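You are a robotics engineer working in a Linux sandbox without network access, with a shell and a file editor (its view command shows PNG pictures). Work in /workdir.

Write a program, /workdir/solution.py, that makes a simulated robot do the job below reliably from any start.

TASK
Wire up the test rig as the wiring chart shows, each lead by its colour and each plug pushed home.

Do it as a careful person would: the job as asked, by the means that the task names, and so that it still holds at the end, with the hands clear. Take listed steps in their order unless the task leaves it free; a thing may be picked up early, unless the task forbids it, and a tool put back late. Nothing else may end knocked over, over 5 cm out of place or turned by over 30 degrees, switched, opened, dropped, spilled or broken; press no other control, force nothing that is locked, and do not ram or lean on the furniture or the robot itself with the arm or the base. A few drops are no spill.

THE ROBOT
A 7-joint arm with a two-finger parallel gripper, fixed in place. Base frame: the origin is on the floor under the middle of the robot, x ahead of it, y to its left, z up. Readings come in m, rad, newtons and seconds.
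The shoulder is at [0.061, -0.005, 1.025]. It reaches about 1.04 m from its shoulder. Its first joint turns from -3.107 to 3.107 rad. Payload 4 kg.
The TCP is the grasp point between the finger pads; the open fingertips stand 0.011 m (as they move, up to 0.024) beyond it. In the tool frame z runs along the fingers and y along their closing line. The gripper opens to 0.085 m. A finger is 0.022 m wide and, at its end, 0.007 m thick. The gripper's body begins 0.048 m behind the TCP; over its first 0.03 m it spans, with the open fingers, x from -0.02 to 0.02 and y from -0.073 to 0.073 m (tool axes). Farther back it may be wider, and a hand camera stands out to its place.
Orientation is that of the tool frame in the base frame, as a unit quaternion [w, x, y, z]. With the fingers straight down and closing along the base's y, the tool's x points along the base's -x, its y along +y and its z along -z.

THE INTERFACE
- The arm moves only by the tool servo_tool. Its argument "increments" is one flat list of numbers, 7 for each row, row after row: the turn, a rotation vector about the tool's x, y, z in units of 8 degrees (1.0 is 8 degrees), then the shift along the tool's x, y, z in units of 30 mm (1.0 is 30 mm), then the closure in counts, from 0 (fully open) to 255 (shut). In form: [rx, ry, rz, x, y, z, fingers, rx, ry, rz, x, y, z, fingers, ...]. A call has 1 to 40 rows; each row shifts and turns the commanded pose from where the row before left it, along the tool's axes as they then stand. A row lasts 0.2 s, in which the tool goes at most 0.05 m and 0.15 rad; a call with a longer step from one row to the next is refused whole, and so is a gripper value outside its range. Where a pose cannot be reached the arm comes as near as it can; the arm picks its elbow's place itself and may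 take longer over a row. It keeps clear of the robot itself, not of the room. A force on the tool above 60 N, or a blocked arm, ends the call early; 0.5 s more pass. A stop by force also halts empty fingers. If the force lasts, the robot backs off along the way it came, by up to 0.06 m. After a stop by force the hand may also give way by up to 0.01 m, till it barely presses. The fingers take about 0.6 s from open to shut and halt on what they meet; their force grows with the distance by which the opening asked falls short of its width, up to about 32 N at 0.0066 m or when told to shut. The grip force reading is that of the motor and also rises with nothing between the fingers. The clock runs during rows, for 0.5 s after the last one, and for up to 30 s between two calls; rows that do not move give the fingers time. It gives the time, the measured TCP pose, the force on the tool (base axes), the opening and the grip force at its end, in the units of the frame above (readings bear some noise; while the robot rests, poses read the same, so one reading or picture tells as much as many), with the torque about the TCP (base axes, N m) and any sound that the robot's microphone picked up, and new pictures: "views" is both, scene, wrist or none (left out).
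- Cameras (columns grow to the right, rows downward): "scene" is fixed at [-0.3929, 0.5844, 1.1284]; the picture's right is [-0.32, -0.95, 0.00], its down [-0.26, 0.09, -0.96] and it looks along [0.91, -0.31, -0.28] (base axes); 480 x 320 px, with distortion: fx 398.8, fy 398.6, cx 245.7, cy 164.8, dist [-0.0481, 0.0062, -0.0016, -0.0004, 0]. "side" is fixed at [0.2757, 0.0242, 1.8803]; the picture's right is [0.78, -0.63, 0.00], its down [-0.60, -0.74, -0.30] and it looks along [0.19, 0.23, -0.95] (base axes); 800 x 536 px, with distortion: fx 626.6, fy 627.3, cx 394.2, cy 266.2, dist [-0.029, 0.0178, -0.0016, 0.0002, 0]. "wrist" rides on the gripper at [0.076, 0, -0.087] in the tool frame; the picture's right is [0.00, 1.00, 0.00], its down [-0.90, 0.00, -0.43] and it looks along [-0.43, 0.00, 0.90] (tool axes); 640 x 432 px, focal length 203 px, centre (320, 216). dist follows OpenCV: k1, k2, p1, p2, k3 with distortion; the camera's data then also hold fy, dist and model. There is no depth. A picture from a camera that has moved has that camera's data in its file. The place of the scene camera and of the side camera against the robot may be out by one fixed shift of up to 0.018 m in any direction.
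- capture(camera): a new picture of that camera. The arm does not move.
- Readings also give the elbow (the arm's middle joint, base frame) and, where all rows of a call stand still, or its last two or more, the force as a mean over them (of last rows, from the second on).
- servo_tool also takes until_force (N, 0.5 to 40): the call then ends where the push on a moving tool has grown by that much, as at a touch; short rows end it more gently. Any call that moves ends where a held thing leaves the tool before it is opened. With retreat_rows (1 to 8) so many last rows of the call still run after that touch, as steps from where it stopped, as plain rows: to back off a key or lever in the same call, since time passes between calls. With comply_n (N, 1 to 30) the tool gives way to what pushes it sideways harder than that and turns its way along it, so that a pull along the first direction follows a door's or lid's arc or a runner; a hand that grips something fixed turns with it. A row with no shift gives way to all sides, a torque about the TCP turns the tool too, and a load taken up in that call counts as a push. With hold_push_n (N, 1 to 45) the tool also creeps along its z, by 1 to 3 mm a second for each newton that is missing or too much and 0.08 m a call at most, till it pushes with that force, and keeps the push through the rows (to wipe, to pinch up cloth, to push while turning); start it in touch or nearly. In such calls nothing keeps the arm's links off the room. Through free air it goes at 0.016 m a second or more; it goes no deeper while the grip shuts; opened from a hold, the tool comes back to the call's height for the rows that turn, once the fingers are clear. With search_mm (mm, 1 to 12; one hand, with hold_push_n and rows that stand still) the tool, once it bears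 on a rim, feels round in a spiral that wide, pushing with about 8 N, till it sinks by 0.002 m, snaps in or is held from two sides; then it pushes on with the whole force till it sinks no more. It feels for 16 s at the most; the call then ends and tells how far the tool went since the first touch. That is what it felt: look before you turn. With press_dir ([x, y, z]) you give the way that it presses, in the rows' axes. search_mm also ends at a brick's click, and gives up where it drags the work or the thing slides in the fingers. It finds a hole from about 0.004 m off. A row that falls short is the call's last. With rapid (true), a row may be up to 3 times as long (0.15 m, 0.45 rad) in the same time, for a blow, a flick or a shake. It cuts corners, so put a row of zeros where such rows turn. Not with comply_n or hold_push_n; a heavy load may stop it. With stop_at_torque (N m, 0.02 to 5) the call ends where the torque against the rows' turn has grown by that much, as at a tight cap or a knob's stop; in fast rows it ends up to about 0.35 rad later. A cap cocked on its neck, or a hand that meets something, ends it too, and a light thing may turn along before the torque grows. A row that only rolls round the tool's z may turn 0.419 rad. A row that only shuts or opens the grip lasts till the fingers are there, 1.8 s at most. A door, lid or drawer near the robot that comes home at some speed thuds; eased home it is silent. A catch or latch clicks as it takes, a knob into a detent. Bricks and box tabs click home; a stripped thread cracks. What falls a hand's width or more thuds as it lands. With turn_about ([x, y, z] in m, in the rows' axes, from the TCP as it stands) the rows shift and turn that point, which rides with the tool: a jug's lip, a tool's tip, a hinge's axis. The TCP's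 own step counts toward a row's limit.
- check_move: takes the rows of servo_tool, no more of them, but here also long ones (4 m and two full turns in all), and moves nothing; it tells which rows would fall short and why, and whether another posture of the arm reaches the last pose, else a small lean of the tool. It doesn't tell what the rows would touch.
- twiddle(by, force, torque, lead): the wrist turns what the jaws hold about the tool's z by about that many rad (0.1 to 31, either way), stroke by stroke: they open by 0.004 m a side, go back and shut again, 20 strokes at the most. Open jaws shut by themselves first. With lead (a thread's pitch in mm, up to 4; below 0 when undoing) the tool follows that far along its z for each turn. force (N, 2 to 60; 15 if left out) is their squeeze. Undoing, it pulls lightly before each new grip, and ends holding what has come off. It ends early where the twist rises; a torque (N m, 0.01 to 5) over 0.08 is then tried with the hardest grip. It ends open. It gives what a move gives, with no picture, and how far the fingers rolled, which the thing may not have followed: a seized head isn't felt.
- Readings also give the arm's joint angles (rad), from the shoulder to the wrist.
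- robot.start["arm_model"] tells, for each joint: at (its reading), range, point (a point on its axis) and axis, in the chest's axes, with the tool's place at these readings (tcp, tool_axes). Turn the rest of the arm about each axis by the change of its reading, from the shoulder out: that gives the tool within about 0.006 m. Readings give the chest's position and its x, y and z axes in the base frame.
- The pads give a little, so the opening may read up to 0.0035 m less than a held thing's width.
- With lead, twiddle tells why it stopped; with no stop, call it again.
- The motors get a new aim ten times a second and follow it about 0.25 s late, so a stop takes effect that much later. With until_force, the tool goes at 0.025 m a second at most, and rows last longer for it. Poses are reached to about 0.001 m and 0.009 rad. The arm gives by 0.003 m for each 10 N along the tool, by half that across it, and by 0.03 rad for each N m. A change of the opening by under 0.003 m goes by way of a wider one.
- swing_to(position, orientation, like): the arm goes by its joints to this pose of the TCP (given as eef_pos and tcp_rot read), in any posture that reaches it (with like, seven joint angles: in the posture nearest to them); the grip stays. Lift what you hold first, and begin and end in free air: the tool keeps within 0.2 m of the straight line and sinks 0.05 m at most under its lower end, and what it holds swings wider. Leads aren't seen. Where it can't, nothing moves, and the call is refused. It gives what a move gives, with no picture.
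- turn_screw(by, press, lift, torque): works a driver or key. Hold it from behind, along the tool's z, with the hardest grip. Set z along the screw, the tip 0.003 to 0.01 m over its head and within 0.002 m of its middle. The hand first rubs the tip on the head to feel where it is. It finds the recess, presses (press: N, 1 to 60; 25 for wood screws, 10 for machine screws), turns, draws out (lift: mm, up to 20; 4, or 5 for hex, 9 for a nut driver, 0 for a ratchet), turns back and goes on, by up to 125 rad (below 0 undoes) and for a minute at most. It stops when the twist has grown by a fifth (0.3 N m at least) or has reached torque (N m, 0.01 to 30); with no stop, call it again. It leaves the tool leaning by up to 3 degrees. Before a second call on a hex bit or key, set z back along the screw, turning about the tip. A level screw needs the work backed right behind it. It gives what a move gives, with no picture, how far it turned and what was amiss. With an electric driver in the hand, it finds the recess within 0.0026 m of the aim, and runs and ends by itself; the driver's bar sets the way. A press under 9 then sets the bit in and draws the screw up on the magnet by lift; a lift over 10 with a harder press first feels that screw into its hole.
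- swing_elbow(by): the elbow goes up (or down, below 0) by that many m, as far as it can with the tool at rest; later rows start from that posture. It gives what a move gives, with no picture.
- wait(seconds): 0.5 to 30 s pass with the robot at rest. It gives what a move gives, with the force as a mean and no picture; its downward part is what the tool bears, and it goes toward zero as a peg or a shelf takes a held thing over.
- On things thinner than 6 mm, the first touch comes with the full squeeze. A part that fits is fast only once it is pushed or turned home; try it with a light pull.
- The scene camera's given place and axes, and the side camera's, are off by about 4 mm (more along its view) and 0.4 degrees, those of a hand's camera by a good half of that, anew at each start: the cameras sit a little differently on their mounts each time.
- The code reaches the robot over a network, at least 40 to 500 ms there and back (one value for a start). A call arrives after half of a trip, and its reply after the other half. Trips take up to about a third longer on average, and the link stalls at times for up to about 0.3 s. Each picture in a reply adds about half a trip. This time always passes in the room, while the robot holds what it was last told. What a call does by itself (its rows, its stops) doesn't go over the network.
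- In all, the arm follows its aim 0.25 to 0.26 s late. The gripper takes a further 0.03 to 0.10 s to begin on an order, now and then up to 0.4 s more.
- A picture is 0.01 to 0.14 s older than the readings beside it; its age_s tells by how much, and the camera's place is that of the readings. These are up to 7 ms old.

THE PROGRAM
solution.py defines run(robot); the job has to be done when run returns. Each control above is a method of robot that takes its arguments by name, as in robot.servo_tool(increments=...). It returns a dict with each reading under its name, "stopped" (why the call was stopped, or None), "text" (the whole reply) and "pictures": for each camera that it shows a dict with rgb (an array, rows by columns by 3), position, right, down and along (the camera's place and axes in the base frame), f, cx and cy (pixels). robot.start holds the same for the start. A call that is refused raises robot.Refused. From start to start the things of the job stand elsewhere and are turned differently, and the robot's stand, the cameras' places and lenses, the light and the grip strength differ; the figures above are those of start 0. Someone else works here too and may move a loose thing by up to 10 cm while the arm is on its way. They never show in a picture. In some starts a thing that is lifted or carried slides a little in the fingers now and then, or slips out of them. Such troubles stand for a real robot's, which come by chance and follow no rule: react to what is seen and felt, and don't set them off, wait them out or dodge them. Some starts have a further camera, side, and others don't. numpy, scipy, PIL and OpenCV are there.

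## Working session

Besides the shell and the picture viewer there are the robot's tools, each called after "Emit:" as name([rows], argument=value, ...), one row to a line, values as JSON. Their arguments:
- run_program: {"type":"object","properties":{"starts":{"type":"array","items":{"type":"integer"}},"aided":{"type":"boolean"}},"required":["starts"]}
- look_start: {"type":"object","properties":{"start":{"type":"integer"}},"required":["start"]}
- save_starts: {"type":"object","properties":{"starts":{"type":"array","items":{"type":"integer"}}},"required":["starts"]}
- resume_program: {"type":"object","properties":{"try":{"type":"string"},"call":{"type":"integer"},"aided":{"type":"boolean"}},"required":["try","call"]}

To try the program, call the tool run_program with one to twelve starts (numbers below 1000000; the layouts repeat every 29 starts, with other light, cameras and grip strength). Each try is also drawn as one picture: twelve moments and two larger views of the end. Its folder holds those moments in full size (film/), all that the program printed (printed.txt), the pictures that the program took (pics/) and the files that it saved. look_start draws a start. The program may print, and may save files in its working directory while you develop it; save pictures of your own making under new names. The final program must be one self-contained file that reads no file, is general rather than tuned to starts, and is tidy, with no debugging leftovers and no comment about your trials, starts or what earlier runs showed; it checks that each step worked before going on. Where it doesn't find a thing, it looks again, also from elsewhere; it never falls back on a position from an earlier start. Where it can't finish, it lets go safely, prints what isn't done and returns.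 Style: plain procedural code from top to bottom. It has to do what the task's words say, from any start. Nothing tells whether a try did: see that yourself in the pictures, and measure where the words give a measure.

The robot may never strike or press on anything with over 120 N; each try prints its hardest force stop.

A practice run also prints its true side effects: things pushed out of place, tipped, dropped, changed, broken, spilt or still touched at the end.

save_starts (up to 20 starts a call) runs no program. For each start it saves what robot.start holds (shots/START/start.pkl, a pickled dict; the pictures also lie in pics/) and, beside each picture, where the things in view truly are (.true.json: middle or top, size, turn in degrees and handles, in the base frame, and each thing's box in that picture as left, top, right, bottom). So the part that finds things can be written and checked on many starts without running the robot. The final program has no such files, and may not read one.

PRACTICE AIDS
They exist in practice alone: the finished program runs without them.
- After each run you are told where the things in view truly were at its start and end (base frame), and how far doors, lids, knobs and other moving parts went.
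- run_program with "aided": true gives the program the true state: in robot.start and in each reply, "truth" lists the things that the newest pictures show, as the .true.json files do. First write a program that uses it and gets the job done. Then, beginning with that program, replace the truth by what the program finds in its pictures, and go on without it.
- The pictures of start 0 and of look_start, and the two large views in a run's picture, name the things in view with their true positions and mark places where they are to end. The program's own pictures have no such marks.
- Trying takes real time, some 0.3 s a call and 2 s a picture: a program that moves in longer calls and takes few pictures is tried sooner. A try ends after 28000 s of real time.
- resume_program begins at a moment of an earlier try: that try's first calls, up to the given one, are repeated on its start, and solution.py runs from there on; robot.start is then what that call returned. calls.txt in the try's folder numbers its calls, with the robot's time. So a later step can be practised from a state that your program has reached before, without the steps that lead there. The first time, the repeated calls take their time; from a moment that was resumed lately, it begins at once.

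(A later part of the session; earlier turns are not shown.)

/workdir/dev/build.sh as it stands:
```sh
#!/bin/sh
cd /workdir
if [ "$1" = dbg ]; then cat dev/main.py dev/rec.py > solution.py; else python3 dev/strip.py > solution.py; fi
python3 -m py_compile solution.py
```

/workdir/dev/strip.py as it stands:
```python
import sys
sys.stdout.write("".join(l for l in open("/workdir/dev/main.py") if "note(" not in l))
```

```bash
cd /workdir; sed -n 1270,1670p dev/main.py
```

```text
        if not plan or plan["awkward"] and not plan["shove"]:
            plan = first_shove(crowding(colour, leads), colour) or plan
        if plan:
            state["last"] = colour
            return plan
    return None


# ---------------------------------------------------------------- picking up and putting down

def look_closely(plan):
    """Look at the plug from two near places and plan the grip anew; the hand ends just above it."""
    hold, colour = plan["hold"], plan["hold"]["colour"]
    above = shifted(plan["pose"], UP * HOVER)
    state["grip"] = grip_for(plan["opening"] + 0.008 * fits(above, plan["opening"] + 0.008, CLOSE))
    beside = [shifted(above, plug_axes(above[2]) @ (-back, side, 0.06))
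              for back, side in ((0.04, 0.055), (0.04, -0.055), (0, 0.085), (0, -0.085), (0.04, 0))]
    beside = next((pose for pose in beside if fits(pose, 0.04, 0.015)), shifted(above, UP * 0.06))
    views = [read_bench(look_from(*route(shifted(beside, UP * 0.04)), beside))]
    if hold["tow"]:
        ridge = cord_ridge(bench_map(views, lambda view: {"cord": view["share"][colour]}, 0.003)[0]["cord"])
        beside_cord = hold["place"] + np.arange(-0.012, 0.0121, 0.001)[:, None] * hold["axes"][:, 1]
        shown = cv2.GaussianBlur(on_map(ridge, beside_cord)[None], (0, 0), 1.5)[0]
        if shown.max() < 0.4:
            raise Trouble("the cord is no longer there")
        hold = {**hold, "place": beside_cord[shown.argmax()]}
    else:
        maps, shown = bench_map(views, lambda view: {"plug": view["share"][colour]}, 0.008)
        if on_map(cv2.blur(np.maximum(maps["plug"], ~shown), (9, 9)), hold["place"][None])[0] < 0.3:
            state["doubted"].append(hold["place"])
            raise Trouble("the plug is no longer there")
        views.append(read_bench(look_from(*route(shifted(above, UP * 0.05)), above)))
        hold = plug_hold({**hold, **measure_plug(views, hold)})
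    clutter = clutter_maps(views, colour, plan["plug"] if hold["tow"] else hold)
    fresh = plan_grip([hold], clutter)
    if not fresh:
        raise Trouble("no grip was found")
    return {**plan, **fresh}


def measure_plug(views, plug):
    """The pose of a plug on the bench; it is taken to lie flat unless it plainly does not."""
    colour = plug["colour"]
    width, height = PLUG[colour][:2]
    flat = {"place": np.r_[plug["place"][:2], height / 2], "axes": plug_axes(yaw_of(plug["axes"][:, 0]))}
    flat = fit_plug(views, colour, flat, (10, 10, 0.05, 0.1, 0.1, 20))
    flat = fit_plug(views, colour, flat, (3, 3, 0.05, 0.1, 0.1, 5))
    free = fit_plug(views, colour, flat, (3, 3, 5, 5, 10, 5))
    pitch = np.arcsin(free["axes"][2, 0])
    raised = free["place"][2] > max(width, height) / 2 + 0.0015 and free["misfit"] < 0.7 * flat["misfit"] - 0.005
    note("measure", colour, flat["place"], flat["misfit"], "free", free["shift"], free["misfit"], "raised", raised)
    best = {**free, "axes": plug_axes(yaw_of(free["axes"][:, 0]), pitch)} if raised else flat
    if best["misfit"] > 0.35:
        state["doubted"].append(plug["place"])
        raise Trouble("what lies there is not the plug")
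    return {"place": best["place"], "axes": best["axes"]}


def take_hold(plan):
    """Come down, shut the fingers and check their width; gives the held thing's pose in the tool frame."""
    hold, pose = plan["hold"], plan["pose"]
    state["grip"] = grip_for(plan["opening"])
    above = shifted(pose, UP * HOVER)
    if abs(pose[2] - state["yaw"]) > 25 * DEG:
        approach(shifted(present_pose(), UP * 0.07))
        approach(*route(shifted(above, UP * 0.07)))
    approach(*route(above), stride=0.02, rest=2)
    settle(above, 0.001)
    move(shifted(pose, UP * 0.004), stride=0.004, until_force=6)
    if tool_pose()[0][2] > pose[0][2] + 0.0075:
        raise Trouble("the fingers came down on something")
    move(pose, stride=0.0015, until_force=4, rest=3)
    while length_of(tool_force()) > 2:
        note("bears", tool_force(), (tool_pose()[0] - pose[0]) * 1000)
        if tool_pose()[0][2] > pose[0][2] + 0.002:
            raise Trouble("the fingers bear on something")
        move(shifted(present_pose(), UP * 0.001), rest=3)
    reply = set_grip(SHUT, 4)
    place, axes = tool_pose()
    note("grip", hold["colour"], "opening", reply["opening"], "off", (place - pose[0]) * 1000, "force", tool_force())
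    width, height = hold["size"]
    slop = 0.0045 if plan["roll"] else 0.0015
    if not (0.0008 if hold["tow"] else height - 0.0015) < reply["opening"] < width + slop:
        raise Trouble("the fingers did not close on the lead alone")
    along = hold["axes"][:, 0] - axes[:, 1] * (hold["axes"][:, 0] @ axes[:, 1])
    along /= length_of(along)
    left = axes[:, 1] * np.sign(axes[:, 1] @ hold["axes"][:, 1])
    return {"place": axes.T @ (hold["place"] - place) * (1, 0, 1),
            "axes": axes.T @ np.stack([along, left, np.cross(along, left)], 1)}


def carry(*poses):
    """Move a held lead, gently enough to stop at a snag."""
    opening = state["reply"]["opening"]
    reply = move(*poses, stride=0.02, twist=0.1, until_force=SNAG)
    if reply["opening"] < 0.6 * opening:
        raise Trouble("the lead slipped out of the fingers")
    if reply["stopped"]:
        raise Trouble("the lead is caught: " + reply["stopped"])


def lift_clear(held):
    """Lift what is held to the carrying height, and away from the rig."""
    place, axes, yaw = present_pose()
    _, y, z = place + axes @ held["place"]
    raised = (place + UP * (CARRY_HEIGHT - z), axes, yaw)
    carry(shifted(present_pose(), UP * 0.012 - AHEAD * 0.003 * (y > -0.06)),
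          shifted(raised, AHEAD * min(-0.075 - y, 0)))


def laying_pose(plan, held, spot, turn, roll):
    """The tool's pose that has the held part at a spot, turned and rolled, or as near as the bench allows."""
    _, axes, yaw = plan["pose"]
    axes = turn_z(turn) @ axes
    axes = Rotation.from_rotvec(axes @ held["axes"][:, 0] * roll).as_matrix() @ axes
    place = spot + UP * 0.001 - axes @ held["place"]
    lowest = (place + hand_points(plan["hold"]["size"][0] + 0.006) @ axes.T)[:, 2].min()
    return place + UP * max(0.0015 - lowest, 0), axes, yaw + turn


def choose_laying(plan, held, clutter, rolls):
    """The spot, turn and roll at which to lay the held part of a lead so that its plug is easy to grip."""
    hold, options = plan["hold"], []
    for spot_cost, spot in free_spots(hold, plan["harm"]):
        if options and (spot_cost > min(options)[0] or len(options) > 120):
            break
        straight = wrap(yaw_of(spot[:2] - hold["far_end"]) - hold["yaw"]) if hold["anchor"] is None else 0.0
        facing = np.clip(hold["yaw"] + straight, -60 * DEG, 60 * DEG) - hold["yaw"]
        turns = {straight, straight / 2, 0.0} if hold["tow"] else {straight, (straight + facing) / 2, facing}
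        for turn, (rank, roll) in itertools.product(turns, enumerate(rolls)):
            if not fits(laying_pose(plan, held, spot, turn, roll), plan["opening"], 0.01):
                continue
            cost = spot_cost + 2 * abs(turn - straight) + 8 * rank
            if not hold["tow"] and not plan["shove"]:
                then = {**hold, "place": spot, "axes": plug_axes(hold["yaw"] + turn), "yaw": hold["yaw"] + turn}
                regrip = plan_grip([then], clutter, direct_only=True)
                cost += regrip["cost"] if regrip else 20
            options.append((cost, len(options), (spot, turn, roll)))
    if not options:
        raise Trouble("there is no free place for the lead")
    note("lay at", min(options)[2], "cost", min(options)[0], len(options))
    return min(options)[2]


def lay_down(plan, held, clutter, rolls=(0.0,)):
    """Put the held part of a lead on a free place; a roll tips a plug over onto its broad side."""
    spot, turn, roll = choose_laying(plan, held, clutter, rolls)
    pose = laying_pose(plan, held, spot, turn, roll)
    aloft = spot + UP * (CARRY_HEIGHT - spot[2]) - plug_axes(plan["hold"]["yaw"] + turn)[:, 0] * 0.012
    lift_clear(held)
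    carry(*route(laying_pose(plan, held, aloft, turn, 0.0)))
    if roll:
        # Rolling farther in the air takes the rest of the lead along, which would else twist the plug back.
        farther = [laying_pose(plan, held, aloft + UP * 0.015, turn, roll * share) for share in (1.7, 1.5, 1.3)]
        note("farther", [fits(pose, 0.02, 0.01) for pose in farther])
        carry(*[pose for pose in farther if fits(pose, 0.02, 0.01)][:1], laying_pose(plan, held, aloft, turn, roll))
    carry(shifted(pose, UP * 0.008))
    move(pose, stride=0.002, until_force=3)
    set_grip(grip_for(plan["hold"]["size"][0] + 0.006 if roll else plan["opening"]), 3)
    place, axes, yaw = present_pose()
    move((place - axes[:, 2] * 0.03, axes, yaw), stride=0.008)
    move(shifted(present_pose(), UP * 0.1))
    state["failed_grips"][plan["hold"]["colour"]].clear()


def let_go():
    """Set down whatever is held, right where it is, and raise the hand."""
    if state["grip"] == SHUT and state["reply"]["opening"] > 0.001:
        place, axes, yaw = present_pose()
        clear = (place + AHEAD * min(-0.085 - place[1], 0), axes, yaw)
        lowest = (place + hand_points(0.03) @ axes.T)[:, 2].min()
        if lowest < 0.012 or not move(clear, stride=0.004, until_force=SNAG)["stopped"]:
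            move(shifted(present_pose(), UP * min(0.002 - lowest, 0)), stride=0.004, until_force=SNAG)
    if state["grip"] == SHUT:
        set_grip(grip_for(max(state["reply"]["opening"], 0.014) + 0.010), 3)
    move(shifted(present_pose(), UP * max(0.17 - tool_pose()[0][2], 0.01)), stride=0.02, until_force=30)


# ---------------------------------------------------------------- plugging in

def see_held(colour, held):
    """The held plug's pose in the tool frame, by the newest picture; None where it has slid too far."""
    view = read_bench(newest_picture())
    place, axes = tool_pose()
    view["hidden"] = silhouette(view, rig_solids(), 1) | (hand_mask(view, 2) & (colour == "black"))
    fit = {"place": place + axes @ held["place"], "axes": axes @ held["axes"]}
    for _ in range(2):
        fit = fit_plug([view], colour, fit, (5, 1, 0.02, 0.1, 0.1, 1))
    seen = {"place": axes.T @ (fit["place"] - place), "axes": axes.T @ fit["axes"]}
    slid = (seen["place"] - held["place"]) @ held["axes"]
    note("held", colour, slid * 1000, fit["misfit"])
    return seen if fit["misfit"] < 0.25 and -0.004 < slid[0] < 0.008 else None


def still_out(held):
    """How far the held plug's body stands off the face of the rig."""
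    place, axes = tool_pose()
    return -(place + axes @ held["place"])[1] - HALF_BODY


def push_home(held, search):
    """Feel the held plug into its socket, try it with a light pull and push it home; gives whether it is."""
    servo(still(5), hold_push_n=PUSH, search_mm=search, press_dir=(tool_pose()[1].T @ AHEAD).tolist())
    note("push", state["reply"].get("the tool went since the first touch"), "heard", state["reply"].get("heard"), "out", still_out(held) * 1000, tool_force())
    if still_out(held) > 0.006:
        return False
    for _ in range(2):
        move(shifted(present_pose(), AHEAD * 0.010), stride=0.001, until_force=PUSH - 5)
        depth = still_out(held)
        note("firm", depth * 1000, state["reply"].get("heard"), tool_force())
        servo(still(1))
        if depth < 0.003 and move(shifted(present_pose(), -AHEAD * 0.005), stride=0.0004, until_force=PULL)["stopped"]:
            note("pulled", still_out(held) * 1000, tool_force())
            if still_out(held) < depth + 0.0015:
                move(shifted(present_pose(), AHEAD * 0.005), stride=0.001, until_force=PULL * 2)
                note("home", still_out(held) * 1000, tool_force())
                return True
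    return False


def leave_socket(socket):
    set_grip(grip_for(PLUG[LEAD_AT[socket]][0] + 0.011), 3)
    move(shifted(present_pose(), UP * 0.03 - AHEAD * 0.004), shifted(present_pose(), UP * 0.11 - AHEAD * 0.03),
         stride=0.02)


def plug_in(plan, held):
    """Carry a held plug to its socket and push it home; gives whether it went."""
    colour, socket = plan["hold"]["colour"], plan["hold"]["socket"]
    tip = PLUG[colour][2]
    lift_clear(held)
    before = socket_pose(socket, held, tip + 0.022)
    carry(*route(shifted(before, UP * (CARRY_HEIGHT - SOCKET_HEIGHT) - AHEAD * 0.012)), before)
    for search in (3, 7):
        move(before, stride=0.01, rest=2, views="wrist")
        seen = see_held(colour, held)
        if not seen:
            return False
        move(socket_pose(socket, seen, tip + 0.005), stride=0.006, rest=1)
        settle(socket_pose(socket, seen, tip + 0.002), 0.0006)
        if push_home(seen, search):
            print(f"the {colour} plug is in {SOCKETS[socket][0]}")
            state["seated"].add(socket)
            leave_socket(socket)
            return True
        move(shifted(present_pose(), -AHEAD * max(tip + 0.008 - still_out(seen), 0)), stride=0.002)
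    return False


def work_on(plan, views):
    """Grip as planned, then plug in or, where that is not yet possible, lay the lead out better."""
    colour = plan["hold"]["colour"]
    clutter = clutter_maps(views, colour, plan["plug"])
    plan = look_closely(plan)
    state["failed_grips"][colour].append(grip_kind(plan["hold"], plan))
    note("plan", colour, plan["hold"]["socket"], plan["hold"]["place"], "yaw", round(plan["hold"]["yaw"] / DEG), "tow", plan["hold"]["tow"], *[f"{k} {round(plan[k] / DEG)}" for k in ("flip", "tilt", "roll", "swivel") if plan[k]], *[f"{k} {plan[k] * 1000}" for k in ("back", "gap", "lift")], "cost", plan["cost"], "SHOVE for " + str(state["last"]) if plan["shove"] else "DIRECT" if plan["direct"] else "STAGE")
    state["felt"].clear()
    held = take_hold(plan)
    width, height = plan["hold"]["size"]
    if plan["shove"]:
        state["shoves"][colour] += 1
        lay_down(plan, held, clutter)
    elif width > height and not plan["roll"] and state["reply"]["opening"] < (width + height) / 2:
        print(f"the {colour} plug lies on its narrow side; tipping it over")
        state["setbacks"][colour] += 0.5
        state["roll"] *= -1
        lay_down(plan, held, clutter, (state["roll"], -state["roll"]))
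    elif not plan["direct"]:
        state["setbacks"][colour] += 0.5
        lay_down(plan, held, clutter)
    elif not plug_in(plan, held):
        print(f"the {colour} plug did not go in; taking a new grip")
        state["setbacks"][colour] += 1
        lay_down(plan, held, clutter)


def check_seats():
    """Look along the row of sockets; gives those whose plugs are seen to be home."""
    views = []
    for x in np.linspace(-0.32, 0.32, 7) * (-1 if tool_pose()[0][0] > 0 else 1):
        poses = [camera_pose((x, -0.055, 0.20), 0.0, tilt * DEG) for tilt in (10, 20, 30)]
        views.append(read_bench(look_from(*route(next((pose for pose in poses if within_reach(*pose)), poses[0])))))
    return {socket for socket in range(len(SOCKETS)) if looks_home(socket, views)}


def looks_home(socket, views):
    """Whether the two nearest views show a socket's plug straight in it, with no gap."""
    seat = fit = seated_plug(socket)
    views = sorted(views, key=lambda view: abs(view["place"][0] - seat["place"][0]))[:2]
    views = [{**view, "hidden": view["hand"] | silhouette(view, rig_solids(), 1)} for view in views]
    for _ in range(2):
        fit = fit_plug(views, LEAD_AT[socket], fit, (5, 0.3, 0.3, 0.1, 0.1, 0.1))
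    note("seat", socket, socket in state["seated"], (fit["place"] - seat["place"]) * 1000, np.abs(fit["axes"] - seat["axes"]).max(), fit["misfit"])
    return (fit["misfit"] < 0.25 and (np.abs(fit["place"] - seat["place"]) < (0.002, 0.0016, 0.003)).all()
            and np.abs(fit["axes"] - seat["axes"]).max() < 0.06)


def press_again(socket):
    """Feel for the plug in a socket and push it home once more; gives whether it is there and holds."""
    width = PLUG[LEAD_AT[socket]][0]
    axes = plug_axes(0.0) @ lean(24 * DEG)
    plug = seated_plug(socket)["place"]
    pose = (plug - UP * 0.001 - AHEAD * 0.002 - axes[:, 2] * finger_reach(width)[1], axes, 0.0)
    state["grip"] = grip_for(width + 0.014)
    approach(*route(shifted(pose, UP * 0.08 - AHEAD * 0.02)))
    approach(shifted(pose, UP * HOVER), rest=2)
    settle(shifted(pose, UP * HOVER))
    move(pose, stride=0.003, until_force=4)
    place, axes = tool_pose()
    holds = (place[2] < pose[0][2] + 0.006 and abs(set_grip(SHUT, 4)["opening"] - width) < 0.0015
             and push_home({"place": axes.T @ (plug - place)}, 2))
    leave_socket(socket)
    return holds


def mend_seats():
    """Check the plugs by eye and the doubtful ones by touch; gives whether all that were home still are."""
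    home = check_seats()
    doubtful = state["seated"] - home - state["felt"]
    for socket in sorted(doubtful | home - state["seated"]):
        if press_again(socket):
            state["seated"].add(socket)
            state["felt"].add(socket)
        elif socket in doubtful:
            print(f"the plug in {SOCKETS[socket][0]} has come out")
            state["seated"].remove(socket)
            state["shoves"][LEAD_AT[socket]] = 0
    return not doubtful


def wire_up():
    """Work on one plug after another until all are seen to be home; gives whether they are."""
    troubled = False
    for _ in range(ROUNDS):
        colour = None
        try:
            if len(state["seated"]) == len(SOCKETS):
                if mend_seats():
                    return True
                continue
            if troubled and state["seated"]:
                mend_seats()
            views, leads = find_leads(wander=troubled)
            plan = plan_next(views, leads)
            troubled = not plan
            if plan:
                colour = plan["hold"]["colour"]
                work_on(plan, views)
        except (Trouble, state["robot"].Refused) as trouble:
            print(f"trouble with the {colour} lead: {trouble}" if colour else f"trouble while looking: {trouble}")
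            if colour:
                state["setbacks"][colour] += 1
            troubled = True
            let_go()
    return False


def fresh_state(robot):
    place, axes = base_pose(robot.start)
    return {
        "robot": robot,
        "reply": robot.start,  # the newest readings
        "grip": 0,  # the closure last asked for
        "yaw": 0.0,  # the hand's yaw, not wrapped
        "camera": axes.T @ (robot.start["pictures"]["wrist"]["position"] - place),  # in the tool frame
        "mount": np.zeros(6),  # the error of the hand camera's place and turn
        "base_shoulder": np.array(robot.start["chest position"]) + RIGHT * robot.start["arm_model"]["point"][0][0],
        "grey": np.full(3, 128.0),  # the bench's colour
        "socket_x": SOCKET_X,
        "seated": set(),  # the sockets whose plugs are home
        "felt": set(),  # those of them that were confirmed by touch since the last grip
        "loose": [],  # the plugs last seen on the bench
        "doubted": [],  # places where a supposed plug was not found from near by
        "last": None,  # the lead last worked for
        "roll": TIP_OVER,  # the way in which a plug was last tipped over
        "failed_grips": {colour: [] for colour in CHART},
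        "setbacks": dict.fromkeys(CHART, 0),
        "shoves": dict.fromkeys(CHART, 0),
        "dice": np.random.default_rng(1),  # varies views, grips and places after a setback
    }


def run(robot):
    state.update(fresh_state(robot))
    if not find_rig():
        print("Not done: the rig's sockets were not found, so no lead is plugged in.")
        return
    note("rig", state["rig"], state["shoulder"])
    done = wire_up()
    let_go()
    survey_bench(0)  # note(
    empty = [name for socket, (name, _) in enumerate(SOCKETS) if socket not in state["seated"]]
    if done:
        print("All twelve plugs are home.")
    elif empty:
        print(f"Not done: no plug is in {', '.join(empty)}.")
    else:
        print("Not done: all plugs were pushed in, but not all were seen to be home.")
```

```bash
cd /workdir; sh dev/build.sh dbg
```

```text
(no output)
```

Emit:
run_program(starts=[314,315,316,317,318,323,334,336,365,363,352,394])

```text
start 314: the program ran to its end; ended at 962 s after 359 calls; force stops 0; side effects: none; picture: runs/022_start314/film.png
truly, at the start (base frame, m): red lead middle [0.242, 0.531, 0.743]; red plug middle [0.16, 0.667, 0.747], turned 31.0 degrees; red plug middle [0.323, 0.395, 0.747], turned -149.0 degrees; orange lead middle [0.337, 0.514, 0.743]; orange plug middle [0.233, 0.634, 0.747], turned 41.0 degrees; orange plug middle [0.442, 0.395, 0.747], turned -139.0 degrees; black lead middle [0.186, 0.494, 0.743]; black plug middle [0.087, 0.618, 0.746], turned 39.0 degrees; black plug middle [0.285, 0.37, 0.746], turned -141.0 degrees; yellow lead middle [0.489, 0.187, 0.743]; yellow plug middle [0.376, 0.302, 0.747], turned 45.0 degrees; yellow plug middle [0.601, 0.073, 0.747], turned -135.0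 degrees; blue lead middle [0.579, 0.023, 0.743]; blue plug middle [0.448, 0.116, 0.747], turned 55.0 degrees; blue plug middle [0.71, -0.069, 0.747], turned -125.0 degrees; purple lead middle [0.582, 0.168, 0.743]
truly, at the end (base frame, m): red lead middle [0.248, 0.534, 0.772]; red plug middle [0.286, 0.618, 0.782], turned -45.0 degrees; red plug middle [0.344, 0.56, 0.783], turned -45.0 degrees; orange lead middle [0.371, 0.423, 0.774]; orange plug middle [0.374, 0.531, 0.783], turned -46.0 degrees; orange plug middle [0.489, 0.416, 0.783], turned -45.0 degrees; black lead middle [0.408, 0.378, 0.775]; black plug middle [0.431, 0.473, 0.783], turned -45.0 degrees; black plug middle [0.518, 0.386, 0.783], turned -45.0 degrees; yellow lead middle [0.536, 0.25, 0.772]; yellow plug middle [0.549, 0.357, 0.783], turned -46.0 degrees; yellow plug middle [0.632, 0.275, 0.782], turned -45.0 degrees; blue lead middle [0.577, 0.212, 0.775]; blue plug middle [0.579, 0.328, 0.783], turned -46.0 degrees; blue plug middle [0.683, 0.224, 0.782], turned -46.0 degrees; purple lead middle [0.683, 0.099, 0.771]
All twelve plugs are home.
real 1224 s, cpu 99 s

start 315: the program ran to its end; ended at 802 s after 317 calls; force stops 0; side effects: none; picture: runs/022_start315/film.png
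truly, at the start (base frame, m): red lead middle [0.326, 0.336, 0.743]; red plug middle [0.209, 0.444, 0.747], turned 47.0 degrees; red plug middle [0.442, 0.229, 0.747], turned -133.0 degrees; orange lead middle [0.391, 0.368, 0.743]; orange plug middle [0.271, 0.472, 0.747], turned 49.0 degrees; orange plug middle [0.511, 0.264, 0.747], turned -131.0 degrees; black lead middle [0.272, 0.269, 0.743]; black plug middle [0.172, 0.392, 0.746], turned 39.0 degrees; black plug middle [0.373, 0.147, 0.746], turned -141.0 degrees; yellow lead middle [0.65, 0.044, 0.743]; yellow plug middle [0.539, 0.159, 0.747], turned 44.0 degrees; yellow plug middle [0.762, -0.071, 0.747], turned -136.0 degrees; blue lead middle [0.604, -0.016, 0.743]; blue plug middle [0.496, 0.102, 0.747], turned 42.0 degrees; blue plug middle [0.712, -0.135, 0.747], turned -138.0 degrees; purple lead middle [0.686, 0.165, 0.743]
truly, at the end (base frame, m): red lead middle [0.319, 0.463, 0.771]; red plug middle [0.357, 0.548, 0.783], turned -45.0 degrees; red plug middle [0.415, 0.49, 0.782], turned -45.0 degrees; orange lead middle [0.442, 0.352, 0.775]; orange plug middle [0.444, 0.46, 0.783], turned -45.0 degrees; orange plug middle [0.56, 0.345, 0.783], turned -45.0 degrees; black lead middle [0.48, 0.307, 0.775]; black plug middle [0.501, 0.403, 0.783], turned -45.0 degrees; black plug middle [0.589, 0.315, 0.782], turned -45.0 degrees; yellow lead middle [0.608, 0.179, 0.772]; yellow plug middle [0.62, 0.287, 0.782], turned -45.0 degrees; yellow plug middle [0.703, 0.204, 0.783], turned -45.0 degrees; blue lead middle [0.649, 0.141, 0.775]; blue plug middle [0.65, 0.257, 0.783], turned -45.0 degrees; blue plug middle [0.754, 0.153, 0.782], turned -45.0 degrees; purple lead middle [0.754, 0.028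, 0.771]
All twelve plugs are home.
real 1035 s, cpu 93 s

start 316: the program ran to its end; ended at 1084 s after 397 calls; force stops 0; side effects: none; picture: runs/022_start316/film.png
truly, at the start (base frame, m): red lead middle [0.332, -0.01, 0.743]; red plug middle [0.384, 0.14, 0.747], turned -19.0 degrees; red plug middle [0.28, -0.16, 0.747], turned 161.0 degrees; orange lead middle [0.469, 0.026, 0.743]; orange plug middle [0.451, 0.184, 0.747], turned 7.0 degrees; orange plug middle [0.487, -0.132, 0.747], turned -173.0 degrees; black lead middle [0.3, 0.04, 0.743]; black plug middle [0.275, 0.197, 0.746], turned 9.0 degrees; black plug middle [0.326, -0.116, 0.747], turned -170.0 degrees; yellow lead middle [0.372, -0.464, 0.743]; yellow plug middle [0.354, -0.304, 0.747], turned 6.0 degrees; yellow plug middle [0.39, -0.623, 0.747], turned -174.0 degrees; blue lead middle [0.431, -0.325, 0.744]; blue plug middle [0.381, -0.174, 0.747], turned 19.0 degrees; blue plug middle [0.5, -0.466, 0.747], turned -147.0 degrees; purple lead middle [0.445, -0.458, 0.743]
truly, at the end (base frame, m): red lead middle [0.453, 0.102, 0.774]; red plug middle [0.539, 0.135, 0.783], turned -90.0 degrees; red plug middle [0.539, 0.053, 0.783], turned -90.0 degrees; orange lead middle [0.461, -0.064, 0.775]; orange plug middle [0.539, 0.011, 0.783], turned -90.0 degrees; orange plug middle [0.539, -0.152, 0.783], turned -90.0 degrees; black lead middle [0.456, -0.122, 0.775]; black plug middle [0.539, -0.07, 0.783], turned -90.0 degrees; black plug middle [0.539, -0.194, 0.782], turned -90.0 degrees; yellow lead middle [0.456, -0.303, 0.771]; yellow plug middle [0.541, -0.236, 0.782], turned -90.0 degrees; yellow plug middle [0.541, -0.352, 0.782], turned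 -90.0 degrees; blue lead middle [0.459, -0.36, 0.774]; blue plug middle [0.541, -0.278, 0.782], turned -90.0 degrees; blue plug middle [0.541, -0.425, 0.783], turned -90.0 degrees; purple lead middle [0.453, -0.513, 0.771]
All twelve plugs are home.
real 1341 s, cpu 111 s

start 317: the program ran to its end; ended at 803 s after 314 calls; force stops 0; side effects: none; picture: runs/022_start317/film.png
truly, at the start (base frame, m): red lead middle [0.258, 0.19, 0.743]; red plug middle [0.143, 0.299, 0.747], turned 46.0 degrees; red plug middle [0.376, 0.084, 0.747], turned -132.0 degrees; orange lead middle [0.349, 0.372, 0.743]; orange plug middle [0.205, 0.439, 0.747], turned 65.0 degrees; orange plug middle [0.492, 0.304, 0.747], turned -115.0 degrees; black lead middle [0.175, 0.337, 0.743]; black plug middle [0.084, 0.467, 0.746], turned 35.0 degrees; black plug middle [0.275, 0.213, 0.746], turned -138.0 degrees; yellow lead middle [0.597, 0.025, 0.743]; yellow plug middle [0.484, 0.139, 0.747], turned 45.0 degrees; yellow plug middle [0.71, -0.089, 0.747], turned -135.0 degrees; blue lead middle [0.575, -0.038, 0.743]; blue plug middle [0.473, 0.086, 0.747], turned 39.0 degrees; blue plug middle [0.676, -0.162, 0.747], turned -141.0 degrees; purple lead middle [0.462, 0.06, 0.743]
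truly, at the end (base frame, m): red lead middle [0.248, 0.463, 0.772]; red plug middle [0.286, 0.548, 0.783], turned -45.0 degrees; red plug middle [0.344, 0.49, 0.783], turned -45.0 degrees; orange lead middle [0.371, 0.352, 0.775]; orange plug middle [0.374, 0.46, 0.783], turned -45.0 degrees; orange plug middle [0.489, 0.345, 0.783], turned -45.0 degrees; black lead middle [0.408, 0.307, 0.776]; black plug middle [0.431, 0.403, 0.783], turned -45.0 degrees; black plug middle [0.518, 0.315, 0.783], turned -45.0 degrees; yellow lead middle [0.537, 0.179, 0.771]; yellow plug middle [0.55, 0.287, 0.782], turned -45.0 degrees; yellow plug middle [0.632, 0.205, 0.783], turned -45.0 degrees; blue lead middle [0.578, 0.141, 0.775]; blue plug middle [0.579, 0.257, 0.782], turned -45.0 degrees; blue plug middle [0.683, 0.153, 0.783], turned -45.0 degrees; purple lead middle [0.684, 0.028, 0.772]
All twelve plugs are home.
real 1042 s, cpu 90 s

start 318: the program ran to its end; ended at 868 s after 325 calls; force stops 0; side effects: none; picture: runs/022_start318/film.png
truly, at the start (base frame, m): red lead middle [0.195, 0.559, 0.743]; red plug middle [0.119, 0.698, 0.747], turned 29.0 degrees; red plug middle [0.27, 0.419, 0.747], turned -151.0 degrees; orange lead middle [0.306, 0.482, 0.743]; orange plug middle [0.205, 0.604, 0.747], turned 40.0 degrees; orange plug middle [0.408, 0.36, 0.747], turned -140.0 degrees; black lead middle [0.198, 0.367, 0.743]; black plug middle [0.069, 0.459, 0.746], turned 54.0 degrees; black plug middle [0.327, 0.275, 0.746], turned -126.0 degrees; yellow lead middle [0.433, 0.158, 0.743]; yellow plug middle [0.295, 0.24, 0.747], turned 59.0 degrees; yellow plug middle [0.57, 0.075, 0.747], turned -121.0 degrees; blue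 lead middle [0.519, 0.174, 0.743]; blue plug middle [0.401, 0.283, 0.747], turned 47.0 degrees; blue plug middle [0.636, 0.065, 0.747], turned -133.0 degrees; purple lead middle [0.574, 0.276, 0.743]
truly, at the end (base frame, m): red lead middle [0.213, 0.569, 0.773]; red plug middle [0.251, 0.654, 0.783], turned -45.0 degrees; red plug middle [0.309, 0.596, 0.783], turned -45.0 degrees; orange lead middle [0.336, 0.458, 0.775]; orange plug middle [0.338, 0.566, 0.783], turned -45.0 degrees; orange plug middle [0.454, 0.451, 0.783], turned -45.0 degrees; black lead middle [0.373, 0.413, 0.776]; black plug middle [0.395, 0.509, 0.783], turned -45.0 degrees; black plug middle [0.483, 0.421, 0.783], turned -45.0 degrees; yellow lead middle [0.501, 0.285, 0.774]; yellow plug middle [0.514, 0.392, 0.783], turned -45.0 degrees; yellow plug middle [0.596, 0.311, 0.783], turned -45.0 degrees; blue lead middle [0.543, 0.248, 0.772]; blue plug middle [0.544, 0.363, 0.783], turned -45.0 degrees; blue plug middle [0.648, 0.259, 0.782], turned -45.0 degrees; purple lead middle [0.647, 0.135, 0.771]
All twelve plugs are home.
real 1071 s, cpu 98 s

start 323: the program ran to its end; ended at 899 s after 359 calls; force stops 0; side effects: none; picture: runs/022_start323/film.png
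truly, at the start (base frame, m): red lead middle [0.405, 0.36, 0.743]; red plug middle [0.262, 0.429, 0.747], turned 64.0 degrees; red plug middle [0.548, 0.291, 0.747], turned -116.0 degrees; orange lead middle [0.354, 0.432, 0.743]; orange plug middle [0.221, 0.517, 0.747], turned 51.0 degrees; orange plug middle [0.497, 0.364, 0.747], turned -113.0 degrees; black lead middle [0.246, 0.423, 0.743]; black plug middle [0.184, 0.569, 0.746], turned 22.0 degrees; black plug middle [0.307, 0.277, 0.746], turned -157.0 degrees; yellow lead middle [0.612, 0.051, 0.743]; yellow plug middle [0.492, 0.158, 0.747], turned 49.0 degrees; yellow plug middle [0.733, -0.055, 0.747], turned -132.0 degrees; blue lead middle [0.507, 0.105, 0.743]; blue plug middle [0.415, 0.237, 0.747], turned 37.0 degrees; blue plug middle [0.607, -0.02, 0.747], turned -143.0 degrees; purple lead middle [0.578, 0.163, 0.743]
truly, at the end (base frame, m): red lead middle [0.283, 0.498, 0.773]; red plug middle [0.321, 0.583, 0.783], turned -45.0 degrees; red plug middle [0.379, 0.525, 0.783], turned -45.0 degrees; orange lead middle [0.406, 0.388, 0.774]; orange plug middle [0.409, 0.495, 0.783], turned -45.0 degrees; orange plug middle [0.524, 0.38, 0.783], turned -46.0 degrees; black lead middle [0.443, 0.348, 0.773]; black plug middle [0.466, 0.438, 0.783], turned -45.0 degrees; black plug middle [0.554, 0.35, 0.782], turned -44.0 degrees; yellow lead middle [0.572, 0.214, 0.774]; yellow plug middle [0.585, 0.322, 0.783], turned -45.0 degrees; yellow plug middle [0.667, 0.24, 0.783], turned -45.0 degrees; blue lead middle [0.613, 0.177, 0.773]; blue plug middle [0.615, 0.292, 0.783], turned -45.0 degrees; blue plug middle [0.719, 0.188, 0.783], turned -45.0 degrees; purple lead middle [0.719,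 0.064, 0.772]
All twelve plugs are home.
real 1142 s, cpu 100 s

start 334: the program ran to its end; ended at 875 s after 328 calls; force stops 0; side effects: none; picture: runs/022_start334/film.png
truly, at the start (base frame, m): red lead middle [0.406, 0.012, 0.743]; red plug middle [0.446, 0.165, 0.747], turned -13.0 degrees; red plug middle [0.367, -0.142, 0.747], turned 165.0 degrees; orange lead middle [0.618, 0.097, 0.743]; orange plug middle [0.62, 0.256, 0.747], turned -1.0 degrees; orange plug middle [0.616, -0.061, 0.747], turned 179.0 degrees; black lead middle [0.426, 0.179, 0.746]; black plug middle [0.414, 0.335, 0.746], turned 0.0 degrees; black plug middle [0.481, 0.031, 0.746], turned -146.0 degrees; yellow lead middle [0.481, -0.241, 0.743]; yellow plug middle [0.514, -0.084, 0.747], turned -12.0 degrees; yellow plug middle [0.447, -0.398, 0.747], turned 168.0 degrees; blue lead middle [0.426, -0.281, 0.743]; blue plug middle [0.464, -0.125, 0.747], turned -14.0 degrees; blue plug middle [0.388, -0.437, 0.747], turned 166.0 degrees; purple lead middle [0.598, -0.372, 0.743]
truly, at the end (base frame, m): red lead middle [0.553, 0.202, 0.774]; red plug middle [0.639, 0.235, 0.783], turned -90.0 degrees; red plug middle [0.639, 0.153, 0.783], turned -90.0 degrees; orange lead middle [0.562, 0.036, 0.774]; orange plug middle [0.639, 0.111, 0.783], turned -90.0 degrees; orange plug middle [0.64, -0.052, 0.783], turned -90.0 degrees; black lead middle [0.556, -0.021, 0.775]; black plug middle [0.639, 0.03, 0.783], turned -90.0 degrees; black plug middle [0.639, -0.093, 0.782], turned -90.0 degrees; yellow lead middle [0.556, -0.203, 0.771]; yellow plug middle [0.641, -0.136, 0.782], turned -90.0 degrees; yellow plug middle [0.641, -0.252,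 0.783], turned -89.0 degrees; blue lead middle [0.559, -0.259, 0.774]; blue plug middle [0.641, -0.178, 0.782], turned -90.0 degrees; blue plug middle [0.641, -0.325, 0.783], turned -90.0 degrees; purple lead middle [0.553, -0.413, 0.771]
All twelve plugs are home.
real 1105 s, cpu 91 s

start 336: the program ran to its end; ended at 962 s after 371 calls; force stops 0; side effects: none; picture: runs/022_start336/film.png
truly, at the start (base frame, m): red lead middle [0.278, 0.492, 0.743]; red plug middle [0.163, 0.602, 0.747], turned 46.0 degrees; red plug middle [0.392, 0.383, 0.747], turned -134.0 degrees; orange lead middle [0.266, 0.446, 0.743]; orange plug middle [0.159, 0.563, 0.747], turned 43.0 degrees; orange plug middle [0.374, 0.329, 0.747], turned -137.0 degrees; black lead middle [0.126, 0.443, 0.743]; black plug middle [0.061, 0.588, 0.746], turned 24.0 degrees; black plug middle [0.19, 0.299, 0.746], turned -156.0 degrees; yellow lead middle [0.459, 0.156, 0.743]; yellow plug middle [0.35, 0.273, 0.747], turned 43.0 degrees; yellow plug middle [0.569, 0.039, 0.747], turned -137.0 degrees; blue lead middle [0.346, 0.123, 0.743]; blue plug middle [0.236, 0.24, 0.747], turned 43.0 degrees; blue plug middle [0.457, 0.007, 0.747], turned -137.0 degrees; purple lead middle [0.535, 0.163, 0.743]
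truly, at the end (base frame, m): red lead middle [0.178, 0.533, 0.772]; red plug middle [0.215, 0.618, 0.783], turned -45.0 degrees; red plug middle [0.273, 0.56, 0.783], turned -45.0 degrees; orange lead middle [0.301, 0.422, 0.775]; orange plug middle [0.303, 0.531, 0.783], turned -45.0 degrees; orange plug middle [0.418, 0.415, 0.783], turned -45.0 degrees; black lead middle [0.338, 0.378, 0.776]; black plug middle [0.36, 0.473, 0.783], turned -45.0 degrees; black plug middle [0.448, 0.385, 0.783], turned -45.0 degrees; yellow lead middle [0.467, 0.249, 0.771]; yellow plug middle [0.479, 0.357, 0.782], turned -45.0 degrees; yellow plug middle [0.561, 0.275, 0.782], turned -44.0 degrees; blue lead middle [0.508, 0.211, 0.775]; blue plug middle [0.509, 0.327, 0.783], turned -45.0 degrees; blue plug middle [0.613, 0.223, 0.783], turned -45.0 degrees; purple lead middle [0.613, 0.099, 0.771]
All twelve plugs are home.
real 1267 s, cpu 113 s

start 365: the program ran to its end; ended at 925 s after 370 calls; force stops 0; side effects: none; picture: runs/022_start365/film.png
truly, at the start (base frame, m): red lead middle [0.278, 0.492, 0.743]; red plug middle [0.163, 0.602, 0.747], turned 46.0 degrees; red plug middle [0.392, 0.383, 0.747], turned -134.0 degrees; orange lead middle [0.266, 0.446, 0.743]; orange plug middle [0.159, 0.563, 0.747], turned 43.0 degrees; orange plug middle [0.374, 0.329, 0.747], turned -137.0 degrees; black lead middle [0.126, 0.443, 0.743]; black plug middle [0.061, 0.588, 0.746], turned 24.0 degrees; black plug middle [0.19, 0.299, 0.746], turned -156.0 degrees; yellow lead middle [0.459, 0.156, 0.743]; yellow plug middle [0.35, 0.273, 0.747], turned 43.0 degrees; yellow plug middle [0.569, 0.039, 0.747], turned -137.0 degrees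; blue lead middle [0.346, 0.123, 0.743]; blue plug middle [0.236, 0.24, 0.747], turned 43.0 degrees; blue plug middle [0.457, 0.007, 0.747], turned -137.0 degrees; purple lead middle [0.535, 0.163, 0.743]
truly, at the end (base frame, m): red lead middle [0.178, 0.533, 0.772]; red plug middle [0.215, 0.618, 0.783], turned -45.0 degrees; red plug middle [0.273, 0.56, 0.783], turned -45.0 degrees; orange lead middle [0.301, 0.422, 0.775]; orange plug middle [0.303, 0.531, 0.783], turned -45.0 degrees; orange plug middle [0.418, 0.415, 0.783], turned -45.0 degrees; black lead middle [0.338, 0.378, 0.776]; black plug middle [0.36, 0.473, 0.783], turned -45.0 degrees; black plug middle [0.448, 0.385, 0.783], turned -45.0 degrees; yellow lead middle [0.466, 0.249, 0.771]; yellow plug middle [0.479, 0.357, 0.782], turned -45.0 degrees; yellow plug middle [0.561, 0.275, 0.783], turned -45.0 degrees; blue lead middle [0.508, 0.211, 0.775]; blue plug middle [0.509, 0.328, 0.783], turned -45.0 degrees; blue plug middle [0.613, 0.223, 0.783], turned -44.0 degrees; purple lead middle [0.613, 0.099, 0.772]
All twelve plugs are home.
real 1206 s, cpu 105 s

start 363: the program ran to its end; ended at 1005 s after 361 calls; force stops 0; side effects: none; picture: runs/022_start363/film.png
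truly, at the start (base frame, m): red lead middle [0.406, 0.012, 0.743]; red plug middle [0.446, 0.165, 0.747], turned -13.0 degrees; red plug middle [0.367, -0.142, 0.747], turned 165.0 degrees; orange lead middle [0.618, 0.097, 0.743]; orange plug middle [0.62, 0.256, 0.747], turned -1.0 degrees; orange plug middle [0.616, -0.062, 0.747], turned 179.0 degrees; black lead middle [0.426, 0.179, 0.746]; black plug middle [0.414, 0.335, 0.746], turned 0.0 degrees; black plug middle [0.481, 0.031, 0.746], turned -146.0 degrees; yellow lead middle [0.48, -0.242, 0.743]; yellow plug middle [0.514, -0.085, 0.747], turned -12.0 degrees; yellow plug middle [0.447, -0.398, 0.747], turned 168.0 degrees; blue lead middle [0.426, -0.281, 0.743]; blue plug middle [0.464, -0.125, 0.747], turned -14.0 degrees; blue plug middle [0.388, -0.437, 0.747], turned 166.0 degrees; purple lead middle [0.598, -0.372, 0.743]
truly, at the end (base frame, m): red lead middle [0.553, 0.202, 0.774]; red plug middle [0.639, 0.235, 0.783], turned -90.0 degrees; red plug middle [0.639, 0.153, 0.783], turned -90.0 degrees; orange lead middle [0.561, 0.036, 0.775]; orange plug middle [0.639, 0.111, 0.783], turned -90.0 degrees; orange plug middle [0.639, -0.052, 0.783], turned -90.0 degrees; black lead middle [0.556, -0.022, 0.775]; black plug middle [0.639, 0.03, 0.783], turned -90.0 degrees; black plug middle [0.639, -0.094, 0.783], turned -90.0 degrees; yellow lead middle [0.556, -0.203, 0.771]; yellow plug middle [0.641, -0.136, 0.782], turned -90.0 degrees; yellow plug middle [0.641, -0.252, 0.782], turned -89.0 degrees; blue lead middle [0.559, -0.26, 0.775]; blue plug middle [0.641, -0.178, 0.782], turned -90.0 degrees; blue plug middle [0.641, -0.325, 0.783], turned -89.0 degrees; purple lead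 middle [0.553, -0.413, 0.771]
All twelve plugs are home.
real 1198 s, cpu 109 s

start 352: the program ran to its end; ended at 1329 s after 451 calls; force stops 0; side effects: none; picture: runs/022_start352/film.png
truly, at the start (base frame, m): red lead middle [0.405, 0.36, 0.743]; red plug middle [0.262, 0.429, 0.747], turned 64.0 degrees; red plug middle [0.548, 0.291, 0.747], turned -116.0 degrees; orange lead middle [0.354, 0.432, 0.743]; orange plug middle [0.221, 0.517, 0.747], turned 51.0 degrees; orange plug middle [0.497, 0.364, 0.747], turned -113.0 degrees; black lead middle [0.246, 0.423, 0.743]; black plug middle [0.184, 0.569, 0.746], turned 22.0 degrees; black plug middle [0.307, 0.277, 0.746], turned -157.0 degrees; yellow lead middle [0.612, 0.051, 0.743]; yellow plug middle [0.492, 0.158, 0.747], turned 49.0 degrees; yellow plug middle [0.733, -0.055, 0.747], turned -132.0 degrees; blue lead middle [0.507, 0.105, 0.743]; blue plug middle [0.415, 0.237, 0.747], turned 37.0 degrees; blue plug middle [0.607, -0.02, 0.747], turned -143.0 degrees; purple lead middle [0.578, 0.163, 0.743]
truly, at the end (base frame, m): red lead middle [0.284, 0.498, 0.774]; red plug middle [0.321, 0.583, 0.783], turned -45.0 degrees; red plug middle [0.379, 0.525, 0.783], turned -45.0 degrees; orange lead middle [0.407, 0.388, 0.774]; orange plug middle [0.409, 0.495, 0.783], turned -45.0 degrees; orange plug middle [0.524, 0.38, 0.783], turned -46.0 degrees; black lead middle [0.448, 0.346, 0.769]; black plug middle [0.553, 0.35, 0.783], turned -45.0 degrees; black plug middle [0.466, 0.438, 0.783], turned -46.0 degrees; yellow lead middle [0.572, 0.214, 0.773]; yellow plug middle [0.585, 0.322, 0.782], turned -45.0 degrees; yellow plug middle [0.667, 0.24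, 0.783], turned -45.0 degrees; blue lead middle [0.613, 0.177, 0.772]; blue plug middle [0.615, 0.292, 0.783], turned -45.0 degrees; blue plug middle [0.719, 0.188, 0.783], turned -45.0 degrees; purple lead middle [0.719, 0.063, 0.772]
trouble with the yellow lead: the lead is caught: stopped in row 2: the force on the tool changed by as much a
the plug in CONTROLLER USB has come out
trouble while looking: stopped in row 7: the arm was blocked (arm near the robot's body); the commanded pose i
All twelve plugs are home.
real 1537 s, cpu 133 s

start 394: the program ran to its end; ended at 964 s after 373 calls; force stops 0; side effects: none; picture: runs/022_start394/film.png
truly, at the start (base frame, m): red lead middle [0.278, 0.492, 0.743]; red plug middle [0.163, 0.602, 0.747], turned 46.0 degrees; red plug middle [0.392, 0.383, 0.747], turned -134.0 degrees; orange lead middle [0.266, 0.446, 0.743]; orange plug middle [0.159, 0.563, 0.747], turned 43.0 degrees; orange plug middle [0.374, 0.329, 0.747], turned -137.0 degrees; black lead middle [0.126, 0.443, 0.743]; black plug middle [0.061, 0.588, 0.746], turned 24.0 degrees; black plug middle [0.19, 0.299, 0.746], turned -156.0 degrees; yellow lead middle [0.459, 0.156, 0.743]; yellow plug middle [0.35, 0.273, 0.747], turned 43.0 degrees; yellow plug middle [0.569, 0.039, 0.747], turned -137.0 degrees; blue lead middle [0.346, 0.123, 0.743]; blue plug middle [0.236, 0.24, 0.747], turned 43.0 degrees; blue plug middle [0.457, 0.007, 0.747], turned -137.0 degrees; purple lead middle [0.535, 0.163, 0.743]
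truly, at the end (base frame, m): red lead middle [0.178, 0.533, 0.769]; red plug middle [0.215, 0.618, 0.782], turned -45.0 degrees; red plug middle [0.273, 0.56, 0.782], turned -45.0 degrees; orange lead middle [0.301, 0.422, 0.775]; orange plug middle [0.303, 0.531, 0.783], turned -45.0 degrees; orange plug middle [0.418, 0.415, 0.783], turned -45.0 degrees; black lead middle [0.338, 0.378, 0.774]; black plug middle [0.36, 0.473, 0.783], turned -45.0 degrees; black plug middle [0.448, 0.386, 0.782], turned -45.0 degrees; yellow lead middle [0.467, 0.249, 0.771]; yellow plug middle [0.479, 0.357, 0.782], turned -45.0 degrees; yellow plug middle [0.561, 0.275, 0.783], turned -44.0 degrees; blue lead middle [0.508, 0.212, 0.774]; blue plug middle [0.509, 0.327, 0.782], turned -45.0 degrees; blue plug middle [0.612, 0.224, 0.783], turned -45.0 degrees; purple lead middle [0.613, 0.099, 0.771]
All twelve plugs are home.
real 1212 s, cpu 112 s
```

```bash
cd /workdir; cat runs/022_start352/printed.txt; cat dev/nt.sh; sh dev/nt.sh 022_start352 400 | cut -c1-220
```

```text
trouble with the yellow lead: the lead is caught: stopped in row 2: the force on the tool changed by as much a
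the plug in CONTROLLER USB has come out
trouble while looking: stopped in row 7: the arm was blocked (arm near the robot's body); the commanded pose i
All twelve plugs are home.
real 1537 s, cpu 133 s
#!/bin/sh
# compact notes
grep -E "^#[0-9]+ t=[0-9]+ (plan|PRINT|lay|via)" /workdir/runs/$1/notes.txt | sed -E 's/ t=[0-9]+//; s/np.float64//g; s/array//g; s/ back [-0-9.]+ gap [0-9.]+//; s/([0-9]\.[0-9]{2})[0-9]{2,}/\1/g; s/PRINT //; s/: stopped in row ([0-9]+).*/ r\1/; s/  +/ /g' | grep -v "plug is in" | cut -c1-125 | head -${2:-60}
#18 plan purple 11 [ 0.3 -0.125 0.007] yaw -88 tow 0.0 tilt 24 lift 1.5 cost 0.0 DIRECT
#40 plan purple 10 [ 0.108 -0.152 0.007] yaw 92 tow 0.0 tilt 24 lift 1.5 cost 0.0 DIRECT
#63 plan blue 7 [-0.024 -0.194 0.007] yaw 82 tow 0.0 tilt 24 lift 1.5 cost 0.0 DIRECT
#85 plan blue 9 [ 0.274 -0.232 0.007] yaw -121 tow 0.0 tilt 24 lift 1.5 cost 0.0 DIRECT
#110 plan red 1 [ 0.031 -0.061 0.007] yaw -71 tow 0.0 tilt 24 lift 1.5 cost 0.0 SHOVE for orange
#114 lay at (([ 0.04 , -0.25 , 0.007]), (-0.61), 0.0) cost 6.29 3
#126 plan orange 4 [-0.057 -0.045 0.007] yaw -68 tow 0.0 tilt 30 swivel 10 lift 1.5 cost 1.42 DIRECT
#151 plan orange 2 [-0.296 -0.14 0.007] yaw 91 tow 0.0 tilt 24 lift 1.5 cost 0.28 DIRECT
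#176 plan black 5 [-0.131 -0.241 0.006] yaw -117 tow 0.0 tilt 24 lift 1.5 cost 0.0 DIRECT
#196 plan black 3 [-0.176 -0.17 0.002] yaw 92 tow 0.073 flip 180 tilt 13 lift 1.5 cost 14.13 STAGE
#201 lay at (([ 0.04 , -0.175, 0.002]), 0.0, 0.0) cost 3.74 1
#213 plan yellow 6 [ 0.087 -0.195 0.007] yaw 93 tow 0.0 tilt 24 lift 5.5 cost 3.47 SHOVE for black
#220 lay at (([ 0.08 , -0.265, 0.007]), (0.22), 0.0) cost 3.942 3
#222 trouble with the yellow lead: the lead is caught r2
#242 the plug in CONTROLLER USB has come out
#247 plan black 3 [-0.002 -0.021 0.014] yaw 16 tow 0.0 tilt 46 swivel -10 lift 5.5 cost 15.21 SHOVE for black
#252 lay at (([-0.3 , -0.235, 0.006]), (1.31), 0.0) cost 8.158 3
#264 plan black 3 [-0.296 -0.233 0.006] yaw 85 tow 0.0 tilt 24 lift 1.5 cost 0.083 DIRECT
#283 trouble while looking r7
#296 plan red 0 [-0.267 -0.166 0.007] yaw 79 tow 0.0 tilt 24 lift 1.5 cost 0.07 SHOVE for black
#302 lay at (([-0.3 , -0.235, 0.007]), (0.10), 0.0) cost 2.75 3
#314 plan black 5 [ 0.008 -0.235 0.006] yaw -163 tow 0.0 tilt 24 lift 1.5 cost 0.06 DIRECT
#335 plan red 0 [-0.3 -0.235 0.007] yaw 85 tow 0.0 tilt 24 lift 1.5 cost 0.25 DIRECT
#360 plan red 1 [-0.142 -0.234 0.007] yaw -118 tow 0.0 tilt 24 lift 5.5 cost 3.232 DIRECT
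#382 plan yellow 8 [ 0.401 -0.176 0.007] yaw -79 tow 0.0 tilt 24 lift 1.5 cost 0.29 SHOVE for yellow
#386 lay at (([ 0.42 , -0.235, 0.007]), (-0.24), 0.0) cost 3.58 3
#398 plan yellow 6 [ 0.103 -0.218 0.007] yaw 86 tow 0.0 tilt 24 lift 1.5 cost 0.28 DIRECT
#422 plan yellow 8 [ 0.25 -0.214 0.007] yaw -114 tow 0.0 tilt 24 lift 1.5 cost 0.42 DIRECT
#451 All twelve plugs are home.
```

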